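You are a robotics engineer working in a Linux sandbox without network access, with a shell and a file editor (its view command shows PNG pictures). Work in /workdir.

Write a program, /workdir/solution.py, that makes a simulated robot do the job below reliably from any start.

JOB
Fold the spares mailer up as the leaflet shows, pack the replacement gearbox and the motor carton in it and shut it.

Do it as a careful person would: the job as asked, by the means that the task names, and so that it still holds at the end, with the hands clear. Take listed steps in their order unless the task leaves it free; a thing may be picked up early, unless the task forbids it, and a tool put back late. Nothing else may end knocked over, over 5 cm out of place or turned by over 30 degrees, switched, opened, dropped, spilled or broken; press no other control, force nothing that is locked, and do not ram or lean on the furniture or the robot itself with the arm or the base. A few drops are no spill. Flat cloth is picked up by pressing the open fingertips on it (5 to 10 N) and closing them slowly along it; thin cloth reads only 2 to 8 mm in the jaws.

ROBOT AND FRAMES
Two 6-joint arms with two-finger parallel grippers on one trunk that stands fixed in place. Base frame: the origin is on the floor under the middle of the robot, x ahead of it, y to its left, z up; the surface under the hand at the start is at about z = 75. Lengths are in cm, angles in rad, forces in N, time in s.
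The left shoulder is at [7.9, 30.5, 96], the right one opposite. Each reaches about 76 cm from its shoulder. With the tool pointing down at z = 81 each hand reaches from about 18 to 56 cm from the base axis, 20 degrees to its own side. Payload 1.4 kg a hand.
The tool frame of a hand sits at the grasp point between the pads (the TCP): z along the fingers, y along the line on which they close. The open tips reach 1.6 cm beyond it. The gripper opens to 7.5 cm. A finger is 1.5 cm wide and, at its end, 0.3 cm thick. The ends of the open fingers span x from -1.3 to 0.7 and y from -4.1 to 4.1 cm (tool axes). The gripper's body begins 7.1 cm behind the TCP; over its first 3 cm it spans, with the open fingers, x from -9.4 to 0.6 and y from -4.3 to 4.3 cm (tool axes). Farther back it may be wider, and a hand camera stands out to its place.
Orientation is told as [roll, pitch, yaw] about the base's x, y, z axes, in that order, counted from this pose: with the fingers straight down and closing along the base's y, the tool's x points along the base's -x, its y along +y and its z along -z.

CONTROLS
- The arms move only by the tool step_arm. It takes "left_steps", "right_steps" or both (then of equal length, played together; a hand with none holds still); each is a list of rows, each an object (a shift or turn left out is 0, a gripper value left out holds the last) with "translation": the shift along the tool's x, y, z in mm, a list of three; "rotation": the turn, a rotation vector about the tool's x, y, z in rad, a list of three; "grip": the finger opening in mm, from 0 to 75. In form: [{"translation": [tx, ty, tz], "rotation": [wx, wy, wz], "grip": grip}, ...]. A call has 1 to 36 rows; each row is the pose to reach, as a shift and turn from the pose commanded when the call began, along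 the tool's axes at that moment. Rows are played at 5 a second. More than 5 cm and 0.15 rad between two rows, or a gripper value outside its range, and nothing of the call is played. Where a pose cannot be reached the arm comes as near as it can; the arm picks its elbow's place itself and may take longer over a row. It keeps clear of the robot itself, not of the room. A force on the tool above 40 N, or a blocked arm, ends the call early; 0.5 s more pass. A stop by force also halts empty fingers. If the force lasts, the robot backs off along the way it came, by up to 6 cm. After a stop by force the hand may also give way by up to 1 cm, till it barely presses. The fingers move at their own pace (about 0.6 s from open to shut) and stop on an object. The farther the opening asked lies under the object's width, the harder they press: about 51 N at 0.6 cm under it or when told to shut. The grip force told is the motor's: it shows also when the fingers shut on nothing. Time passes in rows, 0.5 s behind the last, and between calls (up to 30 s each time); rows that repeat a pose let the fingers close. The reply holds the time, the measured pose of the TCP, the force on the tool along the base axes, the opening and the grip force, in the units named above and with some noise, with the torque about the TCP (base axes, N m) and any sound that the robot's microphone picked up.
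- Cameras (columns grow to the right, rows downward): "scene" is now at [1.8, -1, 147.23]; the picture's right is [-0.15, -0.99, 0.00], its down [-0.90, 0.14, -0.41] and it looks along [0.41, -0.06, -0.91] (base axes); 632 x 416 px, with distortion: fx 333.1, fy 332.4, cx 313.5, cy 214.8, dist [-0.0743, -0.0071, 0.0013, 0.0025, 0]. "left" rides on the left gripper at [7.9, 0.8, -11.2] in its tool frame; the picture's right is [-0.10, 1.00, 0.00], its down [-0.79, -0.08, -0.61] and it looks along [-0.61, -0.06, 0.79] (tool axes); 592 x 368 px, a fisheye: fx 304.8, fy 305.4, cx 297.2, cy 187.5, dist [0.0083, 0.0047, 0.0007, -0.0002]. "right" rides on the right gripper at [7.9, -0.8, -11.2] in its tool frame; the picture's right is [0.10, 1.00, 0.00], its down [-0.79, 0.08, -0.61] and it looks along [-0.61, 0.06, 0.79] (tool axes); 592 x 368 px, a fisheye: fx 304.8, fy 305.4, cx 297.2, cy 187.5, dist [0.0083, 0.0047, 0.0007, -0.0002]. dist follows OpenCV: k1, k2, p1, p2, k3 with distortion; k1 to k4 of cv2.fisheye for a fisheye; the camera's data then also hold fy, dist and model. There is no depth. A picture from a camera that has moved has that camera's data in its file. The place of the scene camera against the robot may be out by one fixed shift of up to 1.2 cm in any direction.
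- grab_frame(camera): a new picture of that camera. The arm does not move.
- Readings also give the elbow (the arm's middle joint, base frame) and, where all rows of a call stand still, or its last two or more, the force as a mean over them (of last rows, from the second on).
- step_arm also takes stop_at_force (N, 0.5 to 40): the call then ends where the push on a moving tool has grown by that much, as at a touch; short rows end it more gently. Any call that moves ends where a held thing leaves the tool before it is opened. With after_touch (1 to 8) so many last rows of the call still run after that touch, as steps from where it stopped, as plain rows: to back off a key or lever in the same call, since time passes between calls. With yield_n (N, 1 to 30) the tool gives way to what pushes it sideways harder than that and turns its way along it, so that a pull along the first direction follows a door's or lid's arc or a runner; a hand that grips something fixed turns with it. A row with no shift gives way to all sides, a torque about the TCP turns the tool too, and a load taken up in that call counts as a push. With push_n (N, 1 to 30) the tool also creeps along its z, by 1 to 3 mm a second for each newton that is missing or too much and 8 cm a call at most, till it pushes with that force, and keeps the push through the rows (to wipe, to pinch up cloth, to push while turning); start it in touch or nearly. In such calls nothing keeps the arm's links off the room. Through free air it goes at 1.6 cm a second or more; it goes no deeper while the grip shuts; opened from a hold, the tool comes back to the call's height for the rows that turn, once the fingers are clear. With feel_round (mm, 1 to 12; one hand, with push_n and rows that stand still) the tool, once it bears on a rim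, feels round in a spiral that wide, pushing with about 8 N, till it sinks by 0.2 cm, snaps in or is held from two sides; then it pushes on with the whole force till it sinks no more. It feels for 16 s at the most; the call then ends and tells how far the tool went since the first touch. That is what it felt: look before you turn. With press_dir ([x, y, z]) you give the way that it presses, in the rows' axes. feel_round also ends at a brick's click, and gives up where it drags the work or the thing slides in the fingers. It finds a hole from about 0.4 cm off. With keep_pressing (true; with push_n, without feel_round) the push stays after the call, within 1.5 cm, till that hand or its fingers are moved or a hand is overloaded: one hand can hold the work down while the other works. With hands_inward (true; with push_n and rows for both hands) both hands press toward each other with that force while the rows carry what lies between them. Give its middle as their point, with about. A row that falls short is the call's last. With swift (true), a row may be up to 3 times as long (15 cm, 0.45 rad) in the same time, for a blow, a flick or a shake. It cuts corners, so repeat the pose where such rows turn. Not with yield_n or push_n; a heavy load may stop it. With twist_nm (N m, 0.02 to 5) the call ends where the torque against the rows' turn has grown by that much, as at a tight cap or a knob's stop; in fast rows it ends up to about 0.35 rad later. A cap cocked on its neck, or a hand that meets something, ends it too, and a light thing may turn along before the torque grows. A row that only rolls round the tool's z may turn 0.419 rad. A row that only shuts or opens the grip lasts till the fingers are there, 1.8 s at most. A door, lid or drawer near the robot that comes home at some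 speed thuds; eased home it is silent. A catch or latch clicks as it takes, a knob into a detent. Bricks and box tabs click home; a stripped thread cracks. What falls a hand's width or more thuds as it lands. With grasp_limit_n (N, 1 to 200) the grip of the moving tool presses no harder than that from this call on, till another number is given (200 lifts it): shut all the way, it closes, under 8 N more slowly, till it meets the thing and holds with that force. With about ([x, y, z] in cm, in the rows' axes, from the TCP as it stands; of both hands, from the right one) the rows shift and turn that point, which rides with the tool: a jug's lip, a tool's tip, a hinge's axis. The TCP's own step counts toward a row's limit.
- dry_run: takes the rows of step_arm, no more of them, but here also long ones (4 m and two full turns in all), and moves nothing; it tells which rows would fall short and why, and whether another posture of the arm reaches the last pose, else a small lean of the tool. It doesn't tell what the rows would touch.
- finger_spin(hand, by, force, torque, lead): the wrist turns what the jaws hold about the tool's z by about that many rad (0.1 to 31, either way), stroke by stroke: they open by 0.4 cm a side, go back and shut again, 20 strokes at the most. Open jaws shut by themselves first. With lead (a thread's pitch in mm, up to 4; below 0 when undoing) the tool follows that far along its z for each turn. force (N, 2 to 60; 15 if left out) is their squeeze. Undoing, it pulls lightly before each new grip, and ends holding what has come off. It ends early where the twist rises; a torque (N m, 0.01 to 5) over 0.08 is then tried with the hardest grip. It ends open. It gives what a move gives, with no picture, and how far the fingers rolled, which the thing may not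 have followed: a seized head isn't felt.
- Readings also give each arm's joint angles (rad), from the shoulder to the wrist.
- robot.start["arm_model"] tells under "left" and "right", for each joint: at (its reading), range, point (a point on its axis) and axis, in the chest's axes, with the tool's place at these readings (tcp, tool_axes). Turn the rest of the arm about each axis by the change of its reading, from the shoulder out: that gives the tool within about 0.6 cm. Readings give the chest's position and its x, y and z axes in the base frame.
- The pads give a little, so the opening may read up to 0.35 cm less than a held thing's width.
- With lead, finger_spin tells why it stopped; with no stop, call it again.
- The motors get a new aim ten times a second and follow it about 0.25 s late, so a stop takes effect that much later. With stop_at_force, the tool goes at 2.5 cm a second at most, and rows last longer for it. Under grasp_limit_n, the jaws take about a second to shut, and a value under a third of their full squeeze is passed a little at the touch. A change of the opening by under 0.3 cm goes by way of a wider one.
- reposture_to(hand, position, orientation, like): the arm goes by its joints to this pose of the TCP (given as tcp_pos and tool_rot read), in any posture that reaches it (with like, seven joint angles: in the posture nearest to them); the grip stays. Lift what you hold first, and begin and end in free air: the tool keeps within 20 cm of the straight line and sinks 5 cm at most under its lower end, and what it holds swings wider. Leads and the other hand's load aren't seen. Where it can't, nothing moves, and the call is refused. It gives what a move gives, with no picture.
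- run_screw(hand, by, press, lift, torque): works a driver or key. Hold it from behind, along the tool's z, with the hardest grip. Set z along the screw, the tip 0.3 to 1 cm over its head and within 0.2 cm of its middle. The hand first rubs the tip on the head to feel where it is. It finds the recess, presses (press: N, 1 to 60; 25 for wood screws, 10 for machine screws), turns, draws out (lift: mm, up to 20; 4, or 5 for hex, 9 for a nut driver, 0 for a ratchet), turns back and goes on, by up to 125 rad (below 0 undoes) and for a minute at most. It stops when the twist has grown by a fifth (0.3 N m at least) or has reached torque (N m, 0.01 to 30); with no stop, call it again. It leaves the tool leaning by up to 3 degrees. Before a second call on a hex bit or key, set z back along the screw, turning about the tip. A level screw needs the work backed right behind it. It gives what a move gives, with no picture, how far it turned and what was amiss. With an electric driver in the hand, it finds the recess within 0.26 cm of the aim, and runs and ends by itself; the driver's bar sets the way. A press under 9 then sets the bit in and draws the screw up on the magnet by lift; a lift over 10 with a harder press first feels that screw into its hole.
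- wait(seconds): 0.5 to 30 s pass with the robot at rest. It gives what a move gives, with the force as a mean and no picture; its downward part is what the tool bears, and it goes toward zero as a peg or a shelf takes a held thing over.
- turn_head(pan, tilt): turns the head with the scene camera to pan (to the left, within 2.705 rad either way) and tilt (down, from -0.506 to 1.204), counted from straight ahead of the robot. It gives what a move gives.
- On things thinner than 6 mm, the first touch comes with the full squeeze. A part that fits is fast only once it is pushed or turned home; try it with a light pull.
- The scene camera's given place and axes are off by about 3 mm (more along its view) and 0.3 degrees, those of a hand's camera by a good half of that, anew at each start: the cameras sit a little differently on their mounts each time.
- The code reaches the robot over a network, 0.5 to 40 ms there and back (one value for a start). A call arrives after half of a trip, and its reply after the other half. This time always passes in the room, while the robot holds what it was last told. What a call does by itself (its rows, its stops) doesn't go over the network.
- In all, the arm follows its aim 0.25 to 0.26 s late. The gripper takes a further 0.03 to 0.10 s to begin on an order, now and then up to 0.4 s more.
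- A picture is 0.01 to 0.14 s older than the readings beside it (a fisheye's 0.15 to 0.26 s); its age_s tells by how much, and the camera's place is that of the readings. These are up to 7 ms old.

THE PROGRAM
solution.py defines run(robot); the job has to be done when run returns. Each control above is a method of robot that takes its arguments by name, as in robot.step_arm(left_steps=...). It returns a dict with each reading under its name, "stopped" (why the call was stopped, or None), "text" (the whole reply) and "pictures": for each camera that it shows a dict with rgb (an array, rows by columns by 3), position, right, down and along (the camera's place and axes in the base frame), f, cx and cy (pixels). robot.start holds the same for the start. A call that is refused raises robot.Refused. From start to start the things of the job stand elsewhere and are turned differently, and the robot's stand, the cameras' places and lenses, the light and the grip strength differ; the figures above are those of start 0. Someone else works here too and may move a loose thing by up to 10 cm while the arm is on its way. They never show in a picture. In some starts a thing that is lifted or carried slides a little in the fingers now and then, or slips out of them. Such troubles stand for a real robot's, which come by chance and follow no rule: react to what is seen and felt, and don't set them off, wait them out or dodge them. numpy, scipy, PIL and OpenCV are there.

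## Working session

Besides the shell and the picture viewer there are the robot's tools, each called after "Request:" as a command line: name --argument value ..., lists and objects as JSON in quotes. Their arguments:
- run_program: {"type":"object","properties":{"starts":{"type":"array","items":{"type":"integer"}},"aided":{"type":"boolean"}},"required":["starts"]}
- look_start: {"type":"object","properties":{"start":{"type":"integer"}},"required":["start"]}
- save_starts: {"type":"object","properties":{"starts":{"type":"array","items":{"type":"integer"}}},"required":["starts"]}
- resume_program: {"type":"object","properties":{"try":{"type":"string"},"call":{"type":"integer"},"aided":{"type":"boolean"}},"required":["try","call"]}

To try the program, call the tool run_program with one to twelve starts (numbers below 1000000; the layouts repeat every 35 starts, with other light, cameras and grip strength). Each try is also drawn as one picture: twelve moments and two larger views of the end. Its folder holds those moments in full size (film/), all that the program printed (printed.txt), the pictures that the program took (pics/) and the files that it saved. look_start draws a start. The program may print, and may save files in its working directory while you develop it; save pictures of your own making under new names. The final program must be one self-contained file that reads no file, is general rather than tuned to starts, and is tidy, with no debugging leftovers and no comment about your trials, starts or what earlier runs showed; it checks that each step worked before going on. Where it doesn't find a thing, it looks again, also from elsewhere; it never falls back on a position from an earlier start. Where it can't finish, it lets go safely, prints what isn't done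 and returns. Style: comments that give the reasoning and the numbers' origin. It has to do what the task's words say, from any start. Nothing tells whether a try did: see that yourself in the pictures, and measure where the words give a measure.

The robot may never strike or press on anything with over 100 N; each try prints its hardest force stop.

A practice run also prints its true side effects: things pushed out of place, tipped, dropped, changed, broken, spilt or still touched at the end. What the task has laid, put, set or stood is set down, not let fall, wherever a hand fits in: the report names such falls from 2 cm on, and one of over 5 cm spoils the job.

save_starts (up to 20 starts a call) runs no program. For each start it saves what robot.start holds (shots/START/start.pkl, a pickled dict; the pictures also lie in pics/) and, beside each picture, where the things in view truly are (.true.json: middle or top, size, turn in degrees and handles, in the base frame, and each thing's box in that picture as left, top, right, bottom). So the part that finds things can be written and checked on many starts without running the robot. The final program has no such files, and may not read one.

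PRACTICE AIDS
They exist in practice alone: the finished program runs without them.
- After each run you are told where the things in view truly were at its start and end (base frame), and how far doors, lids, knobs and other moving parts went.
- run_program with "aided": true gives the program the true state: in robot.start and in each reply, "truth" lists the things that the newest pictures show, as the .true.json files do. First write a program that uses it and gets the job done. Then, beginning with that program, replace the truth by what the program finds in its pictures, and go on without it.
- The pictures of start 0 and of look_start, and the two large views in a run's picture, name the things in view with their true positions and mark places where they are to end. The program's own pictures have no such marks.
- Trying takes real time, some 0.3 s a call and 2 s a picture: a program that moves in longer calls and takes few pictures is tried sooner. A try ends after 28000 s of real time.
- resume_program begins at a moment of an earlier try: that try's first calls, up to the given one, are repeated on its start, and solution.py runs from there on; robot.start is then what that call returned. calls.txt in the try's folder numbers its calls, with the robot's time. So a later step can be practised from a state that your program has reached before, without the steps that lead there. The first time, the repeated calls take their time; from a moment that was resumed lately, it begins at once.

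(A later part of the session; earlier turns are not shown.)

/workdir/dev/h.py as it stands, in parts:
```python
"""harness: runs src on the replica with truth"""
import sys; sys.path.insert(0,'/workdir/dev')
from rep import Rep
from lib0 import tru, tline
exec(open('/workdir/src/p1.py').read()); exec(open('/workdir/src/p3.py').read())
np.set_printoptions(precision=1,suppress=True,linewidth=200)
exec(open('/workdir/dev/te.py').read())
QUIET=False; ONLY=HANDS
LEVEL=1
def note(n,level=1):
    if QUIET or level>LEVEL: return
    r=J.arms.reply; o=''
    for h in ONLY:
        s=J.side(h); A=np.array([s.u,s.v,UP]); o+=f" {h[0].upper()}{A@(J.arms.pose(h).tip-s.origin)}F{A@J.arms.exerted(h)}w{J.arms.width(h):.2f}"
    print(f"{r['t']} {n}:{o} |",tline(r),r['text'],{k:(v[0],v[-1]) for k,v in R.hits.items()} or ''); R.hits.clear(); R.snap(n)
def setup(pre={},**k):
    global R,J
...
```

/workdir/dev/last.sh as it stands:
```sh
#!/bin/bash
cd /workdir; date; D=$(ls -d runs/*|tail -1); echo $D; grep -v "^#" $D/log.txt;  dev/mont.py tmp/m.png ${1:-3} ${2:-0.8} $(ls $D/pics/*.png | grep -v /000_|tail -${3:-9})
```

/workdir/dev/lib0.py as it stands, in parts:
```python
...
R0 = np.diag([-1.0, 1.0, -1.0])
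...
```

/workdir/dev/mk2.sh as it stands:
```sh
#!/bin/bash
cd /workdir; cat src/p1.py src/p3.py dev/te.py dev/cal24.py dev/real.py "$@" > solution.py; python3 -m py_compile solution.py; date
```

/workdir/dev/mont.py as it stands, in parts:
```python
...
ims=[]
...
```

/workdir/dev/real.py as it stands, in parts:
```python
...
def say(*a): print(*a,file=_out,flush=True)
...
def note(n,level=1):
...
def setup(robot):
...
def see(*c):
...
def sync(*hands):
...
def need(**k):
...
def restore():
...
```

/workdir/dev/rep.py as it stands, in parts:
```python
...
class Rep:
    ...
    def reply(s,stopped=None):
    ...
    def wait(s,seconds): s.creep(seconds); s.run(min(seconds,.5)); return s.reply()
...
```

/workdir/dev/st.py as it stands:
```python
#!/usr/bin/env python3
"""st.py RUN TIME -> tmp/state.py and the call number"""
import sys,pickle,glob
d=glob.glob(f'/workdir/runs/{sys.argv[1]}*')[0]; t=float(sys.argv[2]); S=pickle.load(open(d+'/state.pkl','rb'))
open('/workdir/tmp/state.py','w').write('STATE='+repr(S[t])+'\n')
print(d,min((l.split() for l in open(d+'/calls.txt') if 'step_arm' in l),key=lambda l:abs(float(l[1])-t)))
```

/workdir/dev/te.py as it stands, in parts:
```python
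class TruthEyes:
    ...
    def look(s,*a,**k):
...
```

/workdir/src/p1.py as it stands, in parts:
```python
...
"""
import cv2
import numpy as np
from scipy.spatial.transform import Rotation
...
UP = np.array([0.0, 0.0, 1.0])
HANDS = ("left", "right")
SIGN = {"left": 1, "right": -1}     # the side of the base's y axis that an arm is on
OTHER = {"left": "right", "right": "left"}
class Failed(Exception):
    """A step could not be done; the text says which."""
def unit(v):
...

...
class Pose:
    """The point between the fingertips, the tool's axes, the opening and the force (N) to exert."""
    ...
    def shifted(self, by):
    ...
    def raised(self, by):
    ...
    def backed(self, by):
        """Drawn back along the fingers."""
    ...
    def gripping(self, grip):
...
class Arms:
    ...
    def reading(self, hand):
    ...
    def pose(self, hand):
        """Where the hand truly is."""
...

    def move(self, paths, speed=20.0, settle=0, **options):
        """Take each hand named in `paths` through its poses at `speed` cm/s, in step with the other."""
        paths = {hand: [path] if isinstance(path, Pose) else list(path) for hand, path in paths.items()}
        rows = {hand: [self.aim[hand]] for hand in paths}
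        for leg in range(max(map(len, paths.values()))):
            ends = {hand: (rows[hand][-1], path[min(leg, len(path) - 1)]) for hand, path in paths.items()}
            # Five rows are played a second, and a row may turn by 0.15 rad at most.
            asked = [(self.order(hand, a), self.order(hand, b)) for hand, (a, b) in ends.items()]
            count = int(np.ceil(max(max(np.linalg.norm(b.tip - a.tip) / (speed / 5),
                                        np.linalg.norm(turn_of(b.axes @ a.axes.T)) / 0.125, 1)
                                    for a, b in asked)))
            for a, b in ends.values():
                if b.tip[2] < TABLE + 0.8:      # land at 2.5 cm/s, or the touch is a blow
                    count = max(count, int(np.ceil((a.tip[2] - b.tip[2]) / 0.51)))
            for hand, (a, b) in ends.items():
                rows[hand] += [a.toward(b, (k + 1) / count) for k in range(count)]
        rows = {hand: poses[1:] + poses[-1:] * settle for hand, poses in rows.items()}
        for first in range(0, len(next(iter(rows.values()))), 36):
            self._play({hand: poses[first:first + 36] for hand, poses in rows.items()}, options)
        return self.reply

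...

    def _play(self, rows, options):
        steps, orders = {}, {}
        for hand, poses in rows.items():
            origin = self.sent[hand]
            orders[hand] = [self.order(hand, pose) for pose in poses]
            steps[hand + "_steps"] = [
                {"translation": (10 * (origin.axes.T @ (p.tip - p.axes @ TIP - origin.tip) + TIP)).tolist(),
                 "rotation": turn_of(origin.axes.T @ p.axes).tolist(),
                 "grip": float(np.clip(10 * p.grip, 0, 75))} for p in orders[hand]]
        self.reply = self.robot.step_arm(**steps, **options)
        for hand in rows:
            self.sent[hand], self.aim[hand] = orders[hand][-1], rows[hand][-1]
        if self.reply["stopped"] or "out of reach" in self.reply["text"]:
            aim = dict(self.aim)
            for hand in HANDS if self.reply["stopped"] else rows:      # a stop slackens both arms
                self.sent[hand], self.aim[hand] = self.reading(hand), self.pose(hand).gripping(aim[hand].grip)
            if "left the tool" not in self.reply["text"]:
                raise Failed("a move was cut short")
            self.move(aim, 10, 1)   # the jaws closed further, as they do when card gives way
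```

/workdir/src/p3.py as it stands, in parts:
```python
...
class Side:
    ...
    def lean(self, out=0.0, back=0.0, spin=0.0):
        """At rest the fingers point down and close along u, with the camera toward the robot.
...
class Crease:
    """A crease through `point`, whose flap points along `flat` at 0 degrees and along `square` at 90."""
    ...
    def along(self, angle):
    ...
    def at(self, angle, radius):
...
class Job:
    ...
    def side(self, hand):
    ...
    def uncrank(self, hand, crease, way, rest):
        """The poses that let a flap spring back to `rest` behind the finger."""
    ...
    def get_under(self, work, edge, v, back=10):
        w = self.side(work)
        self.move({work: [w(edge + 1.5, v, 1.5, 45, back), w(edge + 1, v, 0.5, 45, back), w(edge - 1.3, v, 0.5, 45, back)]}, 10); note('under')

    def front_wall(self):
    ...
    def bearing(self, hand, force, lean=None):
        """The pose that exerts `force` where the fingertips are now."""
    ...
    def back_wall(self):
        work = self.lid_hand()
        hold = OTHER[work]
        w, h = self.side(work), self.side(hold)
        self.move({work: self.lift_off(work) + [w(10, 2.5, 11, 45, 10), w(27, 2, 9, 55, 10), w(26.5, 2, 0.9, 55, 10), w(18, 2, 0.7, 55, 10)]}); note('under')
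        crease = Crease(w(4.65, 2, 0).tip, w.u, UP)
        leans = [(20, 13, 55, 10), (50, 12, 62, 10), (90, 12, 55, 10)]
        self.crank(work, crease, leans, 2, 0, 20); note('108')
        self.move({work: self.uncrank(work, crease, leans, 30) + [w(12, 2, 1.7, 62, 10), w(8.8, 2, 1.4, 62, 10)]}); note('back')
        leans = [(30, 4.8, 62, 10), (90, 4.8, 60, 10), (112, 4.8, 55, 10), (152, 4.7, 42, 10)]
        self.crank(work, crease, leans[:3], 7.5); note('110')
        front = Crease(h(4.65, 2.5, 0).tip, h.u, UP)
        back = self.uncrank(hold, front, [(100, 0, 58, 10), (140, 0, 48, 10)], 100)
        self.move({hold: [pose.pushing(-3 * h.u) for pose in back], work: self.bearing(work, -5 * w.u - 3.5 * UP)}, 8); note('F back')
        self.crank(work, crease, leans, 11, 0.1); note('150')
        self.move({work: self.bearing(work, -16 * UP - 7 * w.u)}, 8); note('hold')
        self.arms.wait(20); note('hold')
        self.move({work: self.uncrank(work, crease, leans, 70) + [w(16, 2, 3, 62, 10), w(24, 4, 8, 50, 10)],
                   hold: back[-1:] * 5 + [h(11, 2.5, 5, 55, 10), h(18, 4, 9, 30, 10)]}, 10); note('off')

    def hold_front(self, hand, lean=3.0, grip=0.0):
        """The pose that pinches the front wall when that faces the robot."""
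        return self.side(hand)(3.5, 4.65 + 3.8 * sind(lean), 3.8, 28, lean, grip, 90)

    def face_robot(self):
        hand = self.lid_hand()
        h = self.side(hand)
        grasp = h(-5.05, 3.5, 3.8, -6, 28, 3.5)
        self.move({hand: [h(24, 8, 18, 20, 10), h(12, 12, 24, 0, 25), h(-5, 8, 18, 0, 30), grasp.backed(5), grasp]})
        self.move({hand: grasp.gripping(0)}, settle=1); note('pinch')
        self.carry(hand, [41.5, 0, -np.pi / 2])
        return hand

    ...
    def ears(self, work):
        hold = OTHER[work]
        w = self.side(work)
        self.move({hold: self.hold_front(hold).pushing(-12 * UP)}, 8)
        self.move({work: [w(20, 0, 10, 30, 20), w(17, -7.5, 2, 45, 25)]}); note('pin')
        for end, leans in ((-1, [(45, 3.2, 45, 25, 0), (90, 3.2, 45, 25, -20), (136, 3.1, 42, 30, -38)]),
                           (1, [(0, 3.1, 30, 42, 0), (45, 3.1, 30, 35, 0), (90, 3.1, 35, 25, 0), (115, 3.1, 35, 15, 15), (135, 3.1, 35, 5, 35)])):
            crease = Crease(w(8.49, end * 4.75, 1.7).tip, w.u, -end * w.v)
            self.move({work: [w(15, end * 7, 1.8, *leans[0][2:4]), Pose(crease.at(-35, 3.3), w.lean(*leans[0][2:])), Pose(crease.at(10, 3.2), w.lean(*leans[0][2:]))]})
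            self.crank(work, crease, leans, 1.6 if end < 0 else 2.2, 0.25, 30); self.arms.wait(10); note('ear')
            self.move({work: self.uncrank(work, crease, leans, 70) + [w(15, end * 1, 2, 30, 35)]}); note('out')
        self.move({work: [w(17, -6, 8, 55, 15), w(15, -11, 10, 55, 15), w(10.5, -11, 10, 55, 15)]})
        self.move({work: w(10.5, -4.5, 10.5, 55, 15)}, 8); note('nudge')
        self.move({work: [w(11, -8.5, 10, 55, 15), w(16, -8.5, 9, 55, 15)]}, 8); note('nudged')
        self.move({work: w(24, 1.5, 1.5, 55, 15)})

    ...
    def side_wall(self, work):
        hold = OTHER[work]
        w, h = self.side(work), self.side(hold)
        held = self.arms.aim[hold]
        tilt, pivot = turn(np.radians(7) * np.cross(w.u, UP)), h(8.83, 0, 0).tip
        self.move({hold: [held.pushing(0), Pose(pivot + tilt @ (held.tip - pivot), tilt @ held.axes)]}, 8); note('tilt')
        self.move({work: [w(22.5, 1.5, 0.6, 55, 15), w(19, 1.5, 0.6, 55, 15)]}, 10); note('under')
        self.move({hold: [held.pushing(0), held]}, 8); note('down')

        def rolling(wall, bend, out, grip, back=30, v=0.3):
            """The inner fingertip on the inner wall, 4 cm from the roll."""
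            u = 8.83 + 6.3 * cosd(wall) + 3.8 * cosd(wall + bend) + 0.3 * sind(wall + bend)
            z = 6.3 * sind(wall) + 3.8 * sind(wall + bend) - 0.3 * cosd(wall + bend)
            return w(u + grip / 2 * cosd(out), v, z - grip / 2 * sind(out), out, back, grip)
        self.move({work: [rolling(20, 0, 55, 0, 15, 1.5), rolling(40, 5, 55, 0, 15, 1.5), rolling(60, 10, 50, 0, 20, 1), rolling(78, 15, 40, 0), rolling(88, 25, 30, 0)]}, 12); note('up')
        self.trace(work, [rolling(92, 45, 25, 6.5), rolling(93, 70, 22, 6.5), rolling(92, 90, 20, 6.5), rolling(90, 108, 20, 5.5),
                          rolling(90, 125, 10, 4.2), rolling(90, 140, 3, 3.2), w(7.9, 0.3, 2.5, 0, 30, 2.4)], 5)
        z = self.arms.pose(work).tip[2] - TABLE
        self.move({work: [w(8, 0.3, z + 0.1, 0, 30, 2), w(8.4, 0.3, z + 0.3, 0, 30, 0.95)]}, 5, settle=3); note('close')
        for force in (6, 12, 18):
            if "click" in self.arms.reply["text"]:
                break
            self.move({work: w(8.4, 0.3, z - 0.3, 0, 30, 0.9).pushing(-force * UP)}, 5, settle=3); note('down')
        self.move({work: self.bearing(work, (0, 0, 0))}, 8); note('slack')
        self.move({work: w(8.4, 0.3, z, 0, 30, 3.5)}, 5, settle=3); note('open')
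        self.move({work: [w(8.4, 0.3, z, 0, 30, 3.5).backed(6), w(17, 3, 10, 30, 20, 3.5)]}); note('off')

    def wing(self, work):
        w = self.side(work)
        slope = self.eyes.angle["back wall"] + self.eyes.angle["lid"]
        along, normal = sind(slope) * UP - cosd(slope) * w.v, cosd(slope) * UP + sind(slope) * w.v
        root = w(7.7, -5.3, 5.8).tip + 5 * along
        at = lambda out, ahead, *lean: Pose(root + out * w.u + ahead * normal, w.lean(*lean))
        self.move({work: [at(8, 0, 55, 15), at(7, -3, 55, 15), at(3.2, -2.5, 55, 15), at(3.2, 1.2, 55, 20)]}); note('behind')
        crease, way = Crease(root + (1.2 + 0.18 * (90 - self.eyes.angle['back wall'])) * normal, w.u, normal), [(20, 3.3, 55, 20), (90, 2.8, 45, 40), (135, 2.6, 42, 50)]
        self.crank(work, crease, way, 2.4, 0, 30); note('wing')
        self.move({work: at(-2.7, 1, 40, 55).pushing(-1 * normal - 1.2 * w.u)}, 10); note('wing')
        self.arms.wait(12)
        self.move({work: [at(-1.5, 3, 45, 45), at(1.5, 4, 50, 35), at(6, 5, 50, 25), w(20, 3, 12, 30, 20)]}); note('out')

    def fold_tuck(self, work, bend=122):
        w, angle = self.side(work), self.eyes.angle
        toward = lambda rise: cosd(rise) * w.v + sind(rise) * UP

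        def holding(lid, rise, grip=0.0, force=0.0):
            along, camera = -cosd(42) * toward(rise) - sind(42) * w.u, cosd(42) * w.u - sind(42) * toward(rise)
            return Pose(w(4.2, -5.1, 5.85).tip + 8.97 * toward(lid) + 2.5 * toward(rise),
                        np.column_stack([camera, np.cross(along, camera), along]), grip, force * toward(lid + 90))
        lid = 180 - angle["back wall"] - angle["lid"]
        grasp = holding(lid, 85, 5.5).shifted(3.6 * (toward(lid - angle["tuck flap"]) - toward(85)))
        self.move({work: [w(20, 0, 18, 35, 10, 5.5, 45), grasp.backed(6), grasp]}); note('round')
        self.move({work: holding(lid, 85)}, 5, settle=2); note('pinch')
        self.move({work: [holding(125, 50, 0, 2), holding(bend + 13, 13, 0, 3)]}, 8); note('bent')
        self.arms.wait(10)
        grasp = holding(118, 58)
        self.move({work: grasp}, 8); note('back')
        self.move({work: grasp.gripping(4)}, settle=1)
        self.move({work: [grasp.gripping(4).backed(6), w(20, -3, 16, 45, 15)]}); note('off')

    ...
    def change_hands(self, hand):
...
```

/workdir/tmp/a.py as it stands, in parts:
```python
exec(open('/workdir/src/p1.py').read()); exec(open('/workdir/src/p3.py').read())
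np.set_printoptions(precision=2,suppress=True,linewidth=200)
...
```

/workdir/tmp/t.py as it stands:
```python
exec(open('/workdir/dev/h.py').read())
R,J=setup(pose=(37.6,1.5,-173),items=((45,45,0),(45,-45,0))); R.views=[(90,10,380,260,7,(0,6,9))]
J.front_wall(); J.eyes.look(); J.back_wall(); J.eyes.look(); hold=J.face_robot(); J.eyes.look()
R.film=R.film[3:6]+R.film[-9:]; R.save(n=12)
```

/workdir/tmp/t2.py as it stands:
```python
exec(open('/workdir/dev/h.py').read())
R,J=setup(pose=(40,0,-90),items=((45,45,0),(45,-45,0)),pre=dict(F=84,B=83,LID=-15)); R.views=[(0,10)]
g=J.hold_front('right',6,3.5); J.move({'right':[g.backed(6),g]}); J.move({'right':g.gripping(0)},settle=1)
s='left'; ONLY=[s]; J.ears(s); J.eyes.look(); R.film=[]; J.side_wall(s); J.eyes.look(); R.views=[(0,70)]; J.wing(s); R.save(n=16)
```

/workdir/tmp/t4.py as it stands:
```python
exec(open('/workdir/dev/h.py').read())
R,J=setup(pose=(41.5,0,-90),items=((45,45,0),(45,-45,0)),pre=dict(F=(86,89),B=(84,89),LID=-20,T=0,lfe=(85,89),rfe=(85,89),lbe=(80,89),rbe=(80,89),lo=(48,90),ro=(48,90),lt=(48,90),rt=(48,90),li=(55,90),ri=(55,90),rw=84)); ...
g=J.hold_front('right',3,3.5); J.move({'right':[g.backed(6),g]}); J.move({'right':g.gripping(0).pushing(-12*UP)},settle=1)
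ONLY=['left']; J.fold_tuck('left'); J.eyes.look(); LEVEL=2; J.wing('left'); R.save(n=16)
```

Request:
resume_program --try "024_start24" --call 8 --aided true

```text
start 24: the program ran to its end; ended at 275 s after 139 calls; force stops 1, the hardest at 40 N; side effects: spares box front is still touched; picture: runs/042_start24/film.png
truly, at the start (base frame, cm): spares mailer middle [37.6, -1.3, 75.1], turned -107.0 degrees; replacement gearbox middle [55.8, 15.9, 76.0], turned 77.0 degrees; spares mailer inside top [38.0, -1.4, 75.3], turned -107.0 degrees; motor carton middle [53.0, -25.1, 76.0], turned 6.0 degrees; spares mailer right inner wall middle [32.2, -18.7, 75.1], turned to -0.0 degrees (shut 90.0, open 0.0); spares mailer left inner wall middle [43.0, 16.2, 75.1], turned to -0.0 degrees (shut 90.0, open 0.0); clipboard middle [45.5, 71.0, 75.9], turned -84.0 degrees; spares mailer left front ear middle [33.6, 11.0, 75.1], turned to -0.0 degrees (shut 90.0, open 0.0); spares mailer right wall top middle [33.2, -15.7, 75.1], turned to -0.0 degrees (shut 90.0, open 0.0); spares mailer left wall top middle [42.1, 13.1, 75.1], turned to -0.0 degrees (shut 90.0, open 0.0); packing box middle [-7.0, 63.0, 79.0], turned 3.0 degrees; spares mailer left outer wall middle [41.1, 10.0, 75.1], turned to -0.0 degrees (shut 90.0, open 0.0); spares mailer right outer wall middle [34.1, -12.6, 75.1], turned to -0.0 degrees (shut 90.0, open 0.0); packing box lid middle [-7.5, 72.0, 89.0], turned to 105.0 degrees (shut 0.0, open 120.0); spares mailer right back ear middle [41.6, -13.5, 75.1], turned to 0.0 degrees (shut 90.0, open 0.0)
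truly, at the end (base frame, cm): spares mailer middle [41.7, 0.7, 76.3], turned -88.0 degrees; replacement gearbox middle [57.1, 23.6, 76.0], turned 74.0 degrees; spares mailer inside top [42.1, 0.7, 76.5], turned -88.0 degrees; motor carton middle [53.0, -25.1, 76.0], turned 6.0 degrees; spares mailer front wall middle [36.9, 0.8, 79.0], turned to 89.8 degrees (shut 90.0, open 0.0); spares mailer right inner wall middle [42.2, -17.5, 78.4], turned to -0.0 degrees (shut 90.0, open 0.0); spares mailer left wall top middle [41.1, 9.8, 81.3], turned to 85.7 degrees (shut 90.0, open 0.0); spares mailer left inner wall middle [41.3, 9.1, 78.5], turned to 93.6 degrees (shut 90.0, open 0.0); spares mailer left outer wall middle [41.3, 9.8, 78.3], turned to 89.5 degrees (shut 90.0, open 0.0); spares mailer right wall top middle [42.1, -14.3, 78.0], turned to 1.0 degrees (shut 90.0, open 0.0); spares mailer left back ear middle [43.9, 9.5, 78.3], turned to 89.4 degrees (shut 90.0, open 0.0); spares mailer back wall middle [46.2, 1.2, 79.5], turned to 90.0 degrees (shut 90.0, open 0.0); spares mailer left lid wing middle [44.5, 11.7, 85.6], turned to 8.1 degrees (shut 90.0, open 0.0); spares mailer lid middle [45.1, 1.9, 86.8], turned to 9.2 degrees (shut 90.0, open 0.0); spares mailer right outer wall middle [42.0, -11.0, 77.6], turned to 0.2 degrees (shut 90.0, open 0.0); spares mailer right front ear middle [39.0, -8.3, 80.0], turned to 67.3 degrees (shut 90.0, open 0.0)
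truly, parts that move: spares mailer right inner wall turns from 90 (shut) to 0 (open) degrees: -0 at the start, -0 to -0 on the way, -0 at the end; spares mailer left inner wall turns from 90 (shut) to 0 (open) degrees: -0 at the start, -0 to 110.1 on the way, 93.6 at the end; spares mailer left front ear turns from 90 (shut) to 0 (open) degrees: -0 at the start, -23.5 to 151.5 on the way, 89.4 at the end; spares mailer right wall top turns from 90 (shut) to 0 (open) degrees: -0 at the start, -0.1 to 2.5 on the way, 1 at the end; spares mailer left wall top turns from 90 (shut) to 0 (open) degrees: -0 at the start, -0 to 89.5 on the way, 85.7 at the end; spares mailer left outer wall turns from 90 (shut) to 0 (open) degrees: -0 at the start, -0 to 90.5 on the way, 89.5 at the end; spares mailer right outer wall turns from 90 (shut) to 0 (open) degrees: -0 at the start, -0 to 3.3 on the way, 0.2 at the end; packing box lid turns from 0 (shut) to 120 (open) degrees: 105 at the start, 105 to 105 on the way, 105 at the end
```

```bash
cd /workdir && dev/last.sh 3 0.8 6 | dev/f.sh 230 | tail -n +13
```

```text
62.1 108: R 4.7 1.8 12.2 F -2 0 -1 | B=70 LID=36
64.2 back: L 2.2 2.9 2.3 F -8 0 -16 R 8.7 2.2 1.8 F -1 -1 -1 | M 37.4 2.1 -170 F=146 B=27 LID=26 lfe=-21 rfe=-21
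68.9 110: R 3. 2.1 4.3 F -4 0 -1 | B=103 LID=22 lfe=-24 rfe=-24
71.3 F back: L 3.6 2.4 4. F -2 0 0 | M 37.4 2.8 -172 F=128 B=94 lfe=-10 rfe=-10
75.0 150: R 0.3 2.4 2.5 F -5 -1 -13 | B=136 LID=-3 lbe=-2 rbe=-2
76.0 hold: R 0.2 2.4 2.4 F -6 0 -15 | B=138 LID=-6
96.5 hold: | lbe=-7 rbe=-7
100.9 off: L 18. 4.1 8.8 F 1 0 2 R 23.8 4.2 7.9 F 1 0 1 | F=87 B=82 LID=4 rbe=0
106.4 pinch: L 16.5 3.7 8.8 F 1 0 1 R -5.3 3.7 4.2 F 0 -1 -2 w0.25 | F=84
109.7 turned: R 5.7 1.7 4.2 F 0 -1 -2 w0.25 | M 41.5 0.7 -90 B=80 ro=2
112.8 pin: L 17. -7.4 2.1 F -1 0 0 | F=86 lbe=0
129.2 ear: L 6.2 -3.2 2.4 F -2 -2 -1 | B=68 lbe=139
131.5 out: L 15.1 -0.8 1.9 F 0 -1 -1 | B=70 lbe=82
148.3 ear: L 6.1 2.7 1.8 F -1 1 0 | lfe=152
150.9 out: L 14.9 1.1 1.9 F 0 0 1 | lfe=90
154.8 nudge: L 10.7 -4.8 10.4 F -1 0 0 | tilt2 F=89 B=92 LID=6 lw=3
156.7 nudged: L 15.9 -8.5 9. F 1 1 0 | F=87 B=82
159.8 tilt: L 24. 1.7 1.6 F 1 1 1 | M 41.7 0.5 -92 tilt6 rt=2
161.1 under: L 19.1 1.6 0.4 F 0 0 0 | tilt6
162.9 down: | lo=9 lt=5 li=4
165.4 up: L 8.4 0.3 9.6 F -1 0 0 | lbe=90 lo=90 lt=7 li=6
   ! 174.0 ['stopped in row 6 (left hand): the held thing left the tool; the commanded pose is now the measured one']
175.6 close: L 8.4 0.1 2.6 F 0 1 2 w0.92 | lt=70 li=110
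177.5 down: L 8.4 0.3 2.4 F 0 -1 -8 w0.92 | 
   ! 179.5 ['heard: click']
179.5 down: L 8.4 0.4 2.2 F 0 0 -12 w0.93 | lt=80 li=100
180.8 slack: L 8.4 0.2 2.4 F 0 0 -1 w0.93 | 
182.1 open: L 8.5 0.3 2.4 F 0 0 1 w3.53 | 
184.1 off: L 17. 2.8 10. F 1 1 1 w3.53 | 
186.1 behind: L 11.2 -4.5 10.8 F -1 0 0 | B=89 LID=11 lw=5
193.8 wing: L 9. -1. 11.8 F -6 1 -2 | tilt5 F=91 B=91 LID=23 lt=86 li=93 lw=26
195.1 wing: L 6.7 -6.3 12.7 F -7 -6 -5 | F=87 LID=20 lw=9
210.1 out: L 19.9 3. 11.9 F 1 0 1 | tilt3 F=90 LID=9
219.1 pinch: L 3.7 5. 4. F 0 -1 -2 w0.26 | M 41.7 0.4 -90 tilt3 F=88
222.2 pin: R 17.2 -7.3 1.6 F 0 0 1 | tilt2
238.7 ear: R 6.3 -2.7 1.7 F -2 -2 0 | rbe=139
241.1 out: R 15.1 -0.4 1.4 F 1 1 2 | rbe=82
262.5 ear: R 7.5 3. 1. F -3 3 1 | M 41.9 0.8 -88 B=85 rfe=115
265.4 out: R 15.2 1.6 1.5 F 0 0 1 | rfe=67
269.3 nudge: R 10.8 -4.8 9.9 F 0 0 1 | tilt3 F=90 B=90 LID=4 rw=9
271.2 nudged: R 16.1 -8.3 8.7 F 0 0 0 | tilt3 LID=9 rw=0
274.1 tilt: R 24.4 2.6 1.4 F -1 -1 0 | tilt7
   ! 275.5 ['stopped in row 4 (right hand): the force on the tool passed its limit at 40 N (the readings are from after the stop); the commanded pose is now the measured one']
a move was cut short
```

```bash
cd /workdir
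python3 - <<'E'
s=open('src/p1.py').read()
a=s.index('        if self.reply["stopped"] or "out of reach"')
s=s[:a]+'''        text = self.reply["text"]
        if self.reply["stopped"] or "out of reach" in text:
            # A stop slackens both arms. Most come from a short knock, or from jaws that close
            # further as card gives way, so the rest of the way is tried again, slowly.
            done = re.search(r"stopped in row (\\d+)", text)
            rest = {hand: rows[hand][int(done[1]) - 1:] if done and hand in rows else [] for hand in HANDS}
            rest = {hand: rest[hand] + [self.aim[hand]] for hand in HANDS}
            self.anchor()
            if not self.reply["stopped"] or tries == 1:
                raise Failed("a move was cut short")
            self.move(rest, 6, 1, tries - 1)

    def anchor(self):
        """Make the commanded poses known again, by commanding those that are read."""
        for hand in HANDS:
            self.sent[hand], self.aim[hand] = self.reading(hand), self.pose(hand).gripping(self.aim[hand].grip)
            try:
                self.reply = self.robot.reposture_to(hand=hand, position=self.reply[hand + "_tcp_pos"],
                                                     orientation=self.reply[hand + "_tool_rot"])
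            except self.robot.Refused:
                pass                    # the reading is within a few millimetres of the command anyway
'''
s=s.replace("import cv2\n","import re\n\nimport cv2\n",1).replace("speed=20.0, settle=0, **options)","speed=20.0, settle=0, tries=3, **options)").replace("rows.items()}, options)","rows.items()}, tries, options)").replace("def _play(self, rows, options)","def _play(self, rows, tries, options)")
open('src/p1.py','w').write(s)
s=open('src/p3.py').read()
s=s.replace("[w(edge + 1.5, v, 1.5, 45, back), w(edge + 1, v, 0.5, 45, back), w(edge - 1.3, v, 0.5, 45, back)]","[w(edge + 1.5, v, 1.5, 45, back), w(edge - 1.4, v, 1.2, 45, back)]")
s=s.replace("w(26.5, 2, 0.9, 55, 10), w(18, 2, 0.7, 55, 10)","w(26.5, 2, 1, 55, 10), w(23, 2, 1, 55, 10), w(18, 2, 1.8, 55, 10)")
s=s.replace("self.uncrank(work, crease, leans, 30) + [w(12, 2, 1.7, 62, 10), w(8.8, 2, 1.4, 62, 10)]}); note('back')","self.uncrank(work, crease, leans, 25) + [w(13, 2, 1.2, 66, 10)]})\n        self.move({work: w(9.2, 2, 1.1, 66, 10)}, 7); note('back')")
s=s.replace("leans = [(30, 4.8, 62, 10), (90, 4.8, 60, 10), (112, 4.8, 55, 10), (152, 4.7, 42, 10)]","leans = [(30, 4.8, 66, 10), (90, 4.8, 60, 10), (126, 4.7, 52, 10), (152, 4.7, 42, 10)]")
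s=s.replace("        front = Crease(h(4.65, 2.5, 0).tip, h.u, UP)\n        back =","        self.eyes.look(); w, h = self.side(work), self.side(hold)\n        front = Crease(h(4.65, 2.5, 0).tip, h.u, UP)\n        back =")
s=s.replace("[(100, 0, 58, 10), (140, 0, 48, 10)], 100)","[(100, 0, 58, 10), (140, 0, 48, 10)], 93)").replace("pose.pushing(-3 * h.u) for pose in back], work: self.bearing(work, -5 * w.u - 3.5 * UP)}, 8); note('F back')","pose.pushing(-2 * h.u) for pose in back], work: self.bearing(work, -3.8 * w.u - 5 * UP)}, 8); note('F back')\n        self.eyes.look(); w = self.side(work); crease = Crease(w(4.65, 2, 0).tip, w.u, UP)")
s=s.replace("3.8, 28, lean, grip, 90)","3.8, 34, lean, grip, 90)").replace("grasp = h(-5.05, 3.5, 3.8, -6, 28, 3.5)","grasp = h(-5.05, 3.5, 3.8, -6, 34, 3.5)")
s=s.replace("[w(22.5, 1.5, 0.6, 55, 15), w(19, 1.5, 0.6, 55, 15)]","[w(22.5, 1.5, 1.4, 55, 15), w(19, 1.5, 1.4, 55, 15)]")
a=s.index("        at = lambda out, ahead, *lean"); b=s.index("    def fold_tuck")
s=s[:a]+'''        crease = Crease(root, w.u, normal)

        def holding(angle, grip=0.0):
            fingers, camera = -unit(crease.along(angle) + along), unit(crease.along(angle) - along)
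            return Pose(crease.at(angle, 2.5) - 0.8 * along, np.column_stack([camera, np.cross(fingers, camera), fingers]), grip)

        def pushing(out, ahead, *lean, grip=4.0):
            """The outer fingertip `out` from the crease and `ahead` of the lid."""
            axes = w.lean(*lean)
            return Pose(root - 0.5 * along + out * w.u + ahead * normal - grip / 2 * SIGN[work] * axes[:, 1], axes, grip)
        grasp = holding(0, 5)
        self.move({work: [grasp.backed(6), grasp]}); note('round')
        self.move({work: holding(0)}, settle=1); note('pinch')
        self.move({work: [holding(angle) for angle in (30, 60, 88)]}, 10); note('90')
        self.move({work: [pushing(0.2, 2.6, 0, 45, grip=2), pushing(0.1, 2.8, 0, 45).pushing(-1.5 * w.u)]}, 4, settle=1); note('open')
        self.move({work: [pushing(-1.3, 2.4, 25, 50).pushing(-2 * w.u - normal), pushing(-2.6, 0.6, 38, 55).pushing(-1.5 * w.u - 1.5 * normal)]}, 6); note('wing')
        self.arms.wait(12)
        self.move({work: [pushing(-1.5, 3, 38, 50), pushing(0.7, 4, 30, 50), pushing(2.5, 7, 30, 45), w(20, 3, 13, 30, 20)]}, 12); note('out')

'''+s[b:]
open('src/p3.py','w').write(s)
E
cat >> dev/rep.py <<'E'
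def _rep(s,hand,position,orientation):
    s.cmd[hand]=(np.array(position,float),Rot.from_euler('xyz',orientation).as_matrix()@R0); return s.reply()
Rep.reposture_to=_rep
E
sed -i 's/pre=dict(F=84,B=83,LID=-15)/pre=dict(F=84,B=83,LID=4)/; s/pose=(40,0,-90)/pose=(41.5,0,-90)/; s/R.views=\[(0,70)\]; J.wing(s); R.save(n=16)/R.views=[(0,80),(-50,15)]; R.film=[]; J.wing(s); R.film=R.film[1:5]; R.save(n=16)/' tmp/t2.py
python3 tmp/t.py | dev/f.sh | tail -12; python3 tmp/t2.py | dev/f.sh | tail -7; python3 tmp/t4.py | dev/f.sh | tail -11;
```

```text
31.3 hold: L 1.5 2.8 2.6 F -3 0 -11 | F=144 lfe=-2 rfe=-2
35.3 under: R 18.2 2.1 1.5 F -1 -1 0 | B=3 LID=26 T=2
39.3 108: R 4.6 2.1 12.2 F -2 0 -1 | M 37.5 1.1 -174 B=69 LID=44
42.1 back: L 1.7 3. 2.3 F -2 0 -10 R 9.3 2. 1.3 F -1 -1 -1 | B=30 LID=19
48.5 110: L 2. 3.2 2.1 F -3 0 -10 R 2.1 1.7 3.7 F -9 0 -6 | F=148 B=129 LID=1 lfe=-4 rfe=-4
50.5 F back: L 4.2 2.8 3.6 F 0 -1 1 R 2.1 1.4 3.7 F -4 0 -5 | F=104 LID=15 lfe=-1 rfe=-1
60.1 150: L 4.3 2.6 3.7 F -2 0 -1 R 0.6 1.4 2.7 F -8 0 -16 | M 37.2 1.9 -174 F=109 B=147 LID=-14 T=-3 lbe=-5 rbe=-5
60.7 hold: R 0.6 1.4 2.7 F -7 0 -16 | 
61.2 hold: | 
65.2 off: L 17.7 4.1 8.9 F 2 0 2 R 23.7 4. 7.9 F 2 1 1 | M 37.4 0.8 -173 F=88 B=90 LID=0 T=0 lbe=0 rbe=0
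70.2 pinch: L 18.3 4. 8.9 F 2 0 2 R -5.1 3.6 3.9 F 0 -1 -1 w0.24 | F=84 B=88 {'plate right': (68.6, 68.6)}
73.4 turned: R 4.2 1.3 3.9 F 0 0 0 w0.23 | M 41.6 0.2 -90 B=86
47.5 off: L 17. 2.9 10. F 0 0 0 w3.50 | 
50.9 round: L 10.2 -5.4 10.1 F 0 0 0 w5.00 | 
51.7 pinch: L 10.2 -5.6 10.1 F 0 0 0 | 
54.9 90: L 7.9 -3.2 10.3 F 0 0 0 w0.20 | B=84 LID=2 lw=87
56.5 open: L 5.9 -2.7 10.5 F -1 0 0 w4.01 | tilt4 F=90 lw=89
58.1 wing: L 3.9 -5.1 11.5 F -3 -2 -1 w4.01 | F=87 B=81 LID=-1 lw=135
61.2 out: L 20. 2.9 13. F 0 1 0 | LID=4 lw=84
8.9 round: L 4.2 -9.5 16.5 F 0 -1 0 w5.50 | M 41.0 -0.3 -92 F=89 B=88 LID=-20 lfe=88 rfe=88 lbe=88 rbe=88 lo=89 ro=89 lt=89 rt=89 li=89 ri=89 rw=84
10.1 pinch: L 4.5 -7.3 16.7 F -1 -2 -1 w0.14 | B=84 LID=-12 T=21
12.5 bent: L 4.4 -9.3 13.1 F 1 -1 -2 w0.18 | B=81 LID=-32 T=119
14.6 back: L 4.4 -7.9 15.7 F 0 1 0 w0.15 | B=84 LID=-20 T=59
19.4 off: L 20. -3.1 15.9 F 0 0 1 | M 41.4 -0.7 -92 T=66
22.6 round: L 9.3 -12. 8.3 F 4 10 4 w5.00 | {'reach left': (21.0, 22.0)}
23.4 pinch: L 9.3 -12. 8.3 F 4 10 4 | {'reach left': (22.6, 22.8)}
26.6 90: L 8.8 -6.6 11.6 F -1 2 -2 | M 40.9 -0.8 -92 tilt3 F=91 B=91 LID=-9 lw=2
28.6 open: L 9.6 -7.3 13.4 F -8 2 -3 w3.95 | M 40.7 -1.7 -94 LID=-5 T=84
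30.2 wing: L 4.8 -9.4 14.7 F -5 -1 -4 w4.01 | M 40.6 -2.2 -95 LID=-18 T=70 lw=-1
33.5 out: L 20. 2.9 13. F 0 0 0 | LID=-20
```

```bash
cd /workdir && python3 - <<'E'
s=open('src/p3.py').read()
s=s.replace("-unit(crease.along(angle) + along), unit(crease.along(angle) - along)","-unit(crease.along(angle) + 0.7 * along), unit(0.7 * crease.along(angle) - along)")
s=s.replace("grasp = holding(0, 5)","grasp = holding(30, 5.5).shifted(crease.at(0, 3.4) - crease.at(30, 3.4))").replace("self.move({work: holding(0)}, settle=1)","self.move({work: holding(30)}, 5, settle=2)").replace("for angle in (30, 60, 88)","for angle in (60, 88)")
s=s.replace("h(-5, 8, 18, 0, 30), grasp.backed(5), grasp]","h(-5, 5, 18, 0, 30), grasp.raised(5), grasp]")
open('src/p3.py','w').write(s)
E
python3 tmp/t2.py | dev/f.sh | tail -6; sed -i 's/LEVEL=2; //; s/R.save(n=16)/R.film=R.film[-6:]; R.save(cols=3)/' tmp/t4.py; python3 tmp/t4.py | dev/f.sh | tail -6;
```

```text
50.1 round: L 10.4 -5.6 9.9 F -1 -1 -1 w5.50 | 
51.3 pinch: L 10. -4.3 10. F 0 0 0 w0.20 | lw=31
53.5 90: L 7.8 -2.9 10. F 0 0 0 w0.20 | lw=87
55.1 open: L 6. -2.8 10.4 F -2 0 0 w4.01 | LID=1
56.7 wing: L 3.5 -4.7 11.4 F -3 -3 0 w4.01 | B=80 LID=-2 lw=140
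59.8 out: L 20. 2.9 13. F 0 1 0 | LID=4 lw=87
21.8 round: L 10.2 -7.4 9.6 F 0 0 -1 w5.50 | 
23.0 pinch: L 9.9 -6. 10.1 F 0 0 0 w0.20 | lw=31
25.2 90: L 7.8 -4.7 10.9 F 1 -1 -1 w0.18 | B=82 lw=84
27.0 open: L 5.8 -4.7 11.2 F -1 -1 0 w4.01 | tilt2 T=70 lw=86
28.6 wing: L 3.7 -6.7 11.3 F -3 -3 -1 w4.01 | M 41.7 -1.3 -94 LID=-30 lw=136
31.9 out: L 20. 2.9 13. F 0 0 0 | M 41.2 -1.2 -92 LID=-19 T=68 lw=84
```

View /workdir/tmp/m.png

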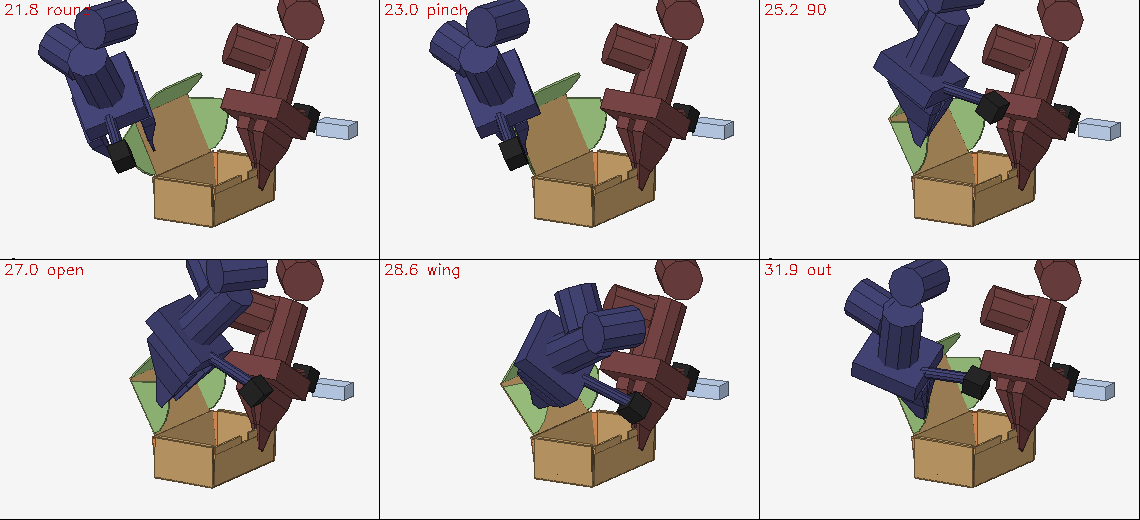

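```bash
cd /workdir && python3 - <<'E'
s=open('src/p3.py').read()
s=s.replace("pushing(0.2, 2.6, 0, 45, grip=2), pushing(0.1, 2.8, 0, 45)","pushing(0.2, 2.6, 3, 52, grip=2), pushing(0.1, 2.8, 8, 52)").replace("pushing(-2.6, 0.6, 38, 55)","pushing(-2.6, 0.3, 38, 55)")
s=s.replace("bend=122","bend=116").replace("w(4.2, -5.1, 5.85)","w(3.7, -5.1, 5.85)").replace("holding(bend + 13, 13, 0, 3)","holding(bend + 12, 12, 0, 2.5)").replace("holding(125, 50, 0, 2)","holding(112, 50, 0, 2)").replace("grasp = holding(118, 58)","grasp = holding(112, 55)")
s=s.replace("""        self.move({work: [w(17, -6, 8, 55, 15)""","""
    def nudge(self, work):
        w = self.side(work)
        self.move({work: [w(17, -6, 8, 55, 15)""").replace("note('nudged')\n        self.move({work: w(24, 1.5, 1.5, 55, 15)})","note('nudged')")
s=s.replace("        held = self.arms.aim[hold]\n","        held = self.arms.aim[hold]\n        self.move({work: [w(20, 1, 5, 50, 15), w(24, 1.5, 1.8, 55, 15)]})\n")
open('src/p3.py','w').write(s)
E
sed -i 's/LID=-20/LID=3/; s/^ONLY.*/ONLY=["left"]; J.wing("left"); J.eyes.look(); J.fold_tuck("left")/' tmp/t4.py;  python3 tmp/t4.py | dev/f.sh | tail -7
cat > dev/e16.py <<'E'
def run(robot):
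    global ONLY
    J=setup(robot); look=lambda:(see('scene'),J.eyes.look()); sync()
    try:
        J.front_wall(); look(); need(F=120); J.back_wall(); look(); need(B=70); hold=J.face_robot(); look()
        for s,k in ((OTHER[hold],'l'),(hold,'r')):
            J.ears(s); look(); need(**{k+'fe':50,k+'be':50})
            if s!=hold: J.nudge(s)
            J.side_wall(s); look(); need(**{k+'t':70})
            J.wing(s); look()
            if s!=hold: J.change_hands(s); J.eyes.look()
        J.fold_tuck(s); look()
    except Failed as e: say(e); see('scene')
E
dev/mk2.sh dev/e16.py
```

```text
14.7 wing: L 3.8 -4.7 11.1 F -3 -3 0 w4.01 | M 41.5 -0.9 -94 B=81 LID=-3 lw=123
17.8 out: L 20. 2.9 13. F 0 1 0 | LID=3 lw=76
21.4 round: L 3.7 -6.2 17.3 F 0 -1 0 w5.50 | lw=74
22.4 pinch: L 3.8 -5.6 17.2 F 0 0 0 w0.18 | LID=7 T=6
25.0 bent: L 3.6 -8.4 14.6 F 0 -2 -2 w0.19 | M 42.7 -1.0 -94 F=85 LID=-11 T=102
27.1 back: L 3.6 -7.2 16.4 F 0 1 0 w0.19 | F=87 LID=-1 T=47
31.9 off: L 20. -3.1 15.9 F 0 0 1 | M 41.5 -1.0 -92 F=89 T=55 lw=72
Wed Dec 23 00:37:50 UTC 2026
```

Request:
resume_program --try "024_start24" --call 8 --aided true

```text
start 24: the program ran to its end; ended at 108 s after 52 calls; force stops 0; side effects: none; picture: runs/043_start24/film.png
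truly, at the start (base frame, cm): spares mailer middle [37.6, -1.3, 75.1], turned -107.0 degrees; replacement gearbox middle [55.8, 15.9, 76.0], turned 77.0 degrees; spares mailer inside top [38.0, -1.4, 75.3], turned -107.0 degrees; motor carton middle [53.0, -25.1, 76.0], turned 6.0 degrees; spares mailer right inner wall middle [32.2, -18.7, 75.1], turned to -0.0 degrees (shut 90.0, open 0.0); spares mailer left inner wall middle [43.0, 16.2, 75.1], turned to -0.0 degrees (shut 90.0, open 0.0); clipboard middle [45.5, 71.0, 75.9], turned -84.0 degrees; spares mailer left front ear middle [33.6, 11.0, 75.1], turned to -0.0 degrees (shut 90.0, open 0.0); spares mailer right wall top middle [33.2, -15.7, 75.1], turned to -0.0 degrees (shut 90.0, open 0.0); spares mailer left wall top middle [42.1, 13.1, 75.1], turned to -0.0 degrees (shut 90.0, open 0.0); packing box middle [-7.0, 63.0, 79.0], turned 3.0 degrees; spares mailer left outer wall middle [41.1, 10.0, 75.1], turned to -0.0 degrees (shut 90.0, open 0.0); spares mailer right outer wall middle [34.1, -12.6, 75.1], turned to -0.0 degrees (shut 90.0, open 0.0); packing box lid middle [-7.5, 72.0, 89.0], turned to 105.0 degrees (shut 0.0, open 120.0); spares mailer right back ear middle [41.6, -13.5, 75.1], turned to 0.0 degrees (shut 90.0, open 0.0)
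truly, at the end (base frame, cm): spares mailer middle [37.4, 0.9, 75.1], turned -174.0 degrees; replacement gearbox middle [57.4, 15.7, 76.0], turned 100.0 degrees; spares mailer inside top [37.5, 0.5, 75.3], turned -174.0 degrees; motor carton middle [53.0, -25.1, 76.0], turned 6.0 degrees; spares mailer front wall middle [36.9, 5.8, 78.1], turned to 85.1 degrees (shut 90.0, open 0.0); spares mailer right front ear middle [26.5, 4.7, 77.9], turned to -1.3 degrees (shut 90.0, open 0.0); spares mailer right outer wall middle [25.7, -0.4, 75.1], turned to -0.0 degrees (shut 90.0, open 0.0); spares mailer back wall middle [38.0, -4.0, 78.1], turned to 84.8 degrees (shut 90.0, open 0.0); spares mailer lid middle [38.0, -4.6, 85.5], turned to 0.7 degrees (shut 90.0, open 0.0); spares mailer right back ear middle [27.6, -5.3, 77.9], turned to -4.5 degrees (shut 90.0, open 0.0); spares mailer right lid wing middle [28.3, -5.7, 85.5], turned to 0.3 degrees (shut 90.0, open 0.0); spares mailer right wall top middle [22.4, -0.7, 75.1], turned to -0.0 degrees (shut 90.0, open 0.0); spares mailer right inner wall middle [19.3, -1.1, 75.1], turned to -0.0 degrees (shut 90.0, open 0.0); spares mailer tuck flap middle [38.1, -5.2, 92.5], turned to -1.4 degrees (shut 90.0, open 0.0); spares mailer left lid wing middle [47.8, -3.5, 85.5], turned to 0.3 degrees (shut 90.0, open 0.0); spares mailer left outer wall middle [49.2, 2.2, 75.2], turned to 0.0 degrees (shut 90.0, open 0.0)
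truly, parts that move: spares mailer right inner wall turns from 90 (shut) to 0 (open) degrees: -0 at the start, -0 to -0 on the way, -0 at the end; spares mailer left inner wall turns from 90 (shut) to 0 (open) degrees: -0 at the start, -0 to -0 on the way, -0 at the end; spares mailer left front ear turns from 90 (shut) to 0 (open) degrees: -0 at the start, -12.8 to 0.1 on the way, -1.3 at the end; spares mailer right wall top turns from 90 (shut) to 0 (open) degrees: -0 at the start, -0 to -0 on the way, -0 at the end; spares mailer left wall top turns from 90 (shut) to 0 (open) degrees: -0 at the start, -0 to 0.1 on the way, 0.1 at the end; spares mailer left outer wall turns from 90 (shut) to 0 (open) degrees: -0 at the start, -0 to 0.8 on the way, 0 at the end; spares mailer right outer wall turns from 90 (shut) to 0 (open) degrees: -0 at the start, -0 to 0.9 on the way, -0 at the end; packing box lid turns from 0 (shut) to 120 (open) degrees: 105 at the start, 105 to 105 on the way, 105 at the end
```

```bash
cd /workdir && dev/last.sh 3 0.8 6 | dev/f.sh 230 | tail -n +13
```

```text
60.5 108: R 4.5 1.9 12.2 F -1 0 0 | B=72 LID=34
63.6 back: R 9.2 1.7 1.3 F 0 1 -1 | B=30 LID=16
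69.2 110: R 2.1 1.9 3.8 F -5 0 -4 | B=124 LID=11
71.6 F back: L 4. 2.5 4.2 F -1 0 1 R 2.1 2. 3.7 F -3 0 -4 | F=105 LID=13 lfe=0 rfe=0
76.4 150: R 0.4 2.1 2.6 F -7 -1 -15 | M 37.3 1.8 -175 F=111 B=142 LID=-6 T=-2 lbe=-12 rbe=-12
77.1 hold: | 
97.7 hold: | B=144 LID=-8 lbe=-16 rbe=-16
102.0 off: L 17.9 4.2 8.9 F 1 0 1 R 23.7 4.3 7.9 F 2 0 1 | M 37.4 0.9 -174 F=85 B=85 lbe=-4 rbe=-4 LID=0
   ! 106.4 ["right hand out of reach, approached as far as the arm can: row 19 (row 19: the arm would meet the robot's body; short by 1.5 cm and 0.0 rad)"]
a move was cut short
```

```bash
cd /workdir && python3 - <<'E'
s=open('src/p3.py').read()
s=s.replace("grasp = h(-5.05, 3.5, 3.8, -6, 34, 3.5)","grasp = h(-5.05, 2.5, 3.8, -6, 12, 3.5)").replace("h(-5, 5, 18, 0, 30), grasp.raised(5), grasp]","h(-5, 5, 22, 0, 20), grasp.backed(5), grasp]")
s=s.replace("[w(20, 1, 5, 50, 15), w(24","[w(20, 1, 5, 50, 15), w(24")
s=s.replace("pushing(-2.6, 0.3, 38, 55).pushing(-1.5 * w.u - 1.5 * normal)","pushing(-3, 0.3, 38, 55).pushing(-2.2 * w.u - 1.5 * normal)").replace("pushing(-1.3, 2.4, 25, 50).pushing(-2 * w.u - normal)","pushing(-1.5, 2.7, 25, 52).pushing(-2.3 * w.u - normal)").replace("pushing(0.1, 2.8, 8, 52)","pushing(0.1, 3.1, 8, 52)")
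open('src/p3.py','w').write(s)
E
python3 tmp/t4.py | dev/f.sh | tail -8 | head -3; python3 tmp/t.py | dev/f.sh | tail -2; dev/st.py 043 102.0
cat > dev/e17.py <<'E'
def run(robot):
    global ONLY
    J=setup(robot); look=lambda:(see('scene'),J.eyes.look()); restore()
    try:
        hold=OTHER[J.face_robot()]; look(); J.change_hands(hold); J.eyes.look()
        for s in (OTHER[hold],hold):
            k=s[0]; J.ears(s); look(); need(**{k+'fe':50,k+'be':50})
            if s!=hold: J.nudge(s)
            J.side_wall(s); look(); need(**{k+'t':70})
            J.wing(s); look()
            if s!=hold: J.change_hands(s); J.eyes.look()
        J.fold_tuck(s); look()
    except Failed as e: say(e); see('scene')
E
dev/mk2.sh tmp/state.py dev/e17.py
```

```text
13.3 open: L 6. -2.3 10.5 F -2 1 1 w4.01 | LID=3 lw=82
14.9 wing: L 2.6 -4.5 11.6 F -2 -3 0 w4.01 | M 41.4 -0.8 -93 B=81 LID=-4 lw=142
18.0 out: L 20. 2.9 13. F 0 1 0 | LID=3 lw=88
70.4 pinch: L 18.3 4. 8.9 F 2 0 2 R -5. 2.6 3.9 F 0 0 0 w0.24 | F=84
73.6 turned: R 3. 1.1 3.9 F 0 0 0 w0.24 | M 41.7 0.3 -90 B=87
/workdir/runs/043_start24 ['55', '102.0', 's', 'step_arm']
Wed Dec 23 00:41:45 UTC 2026
```

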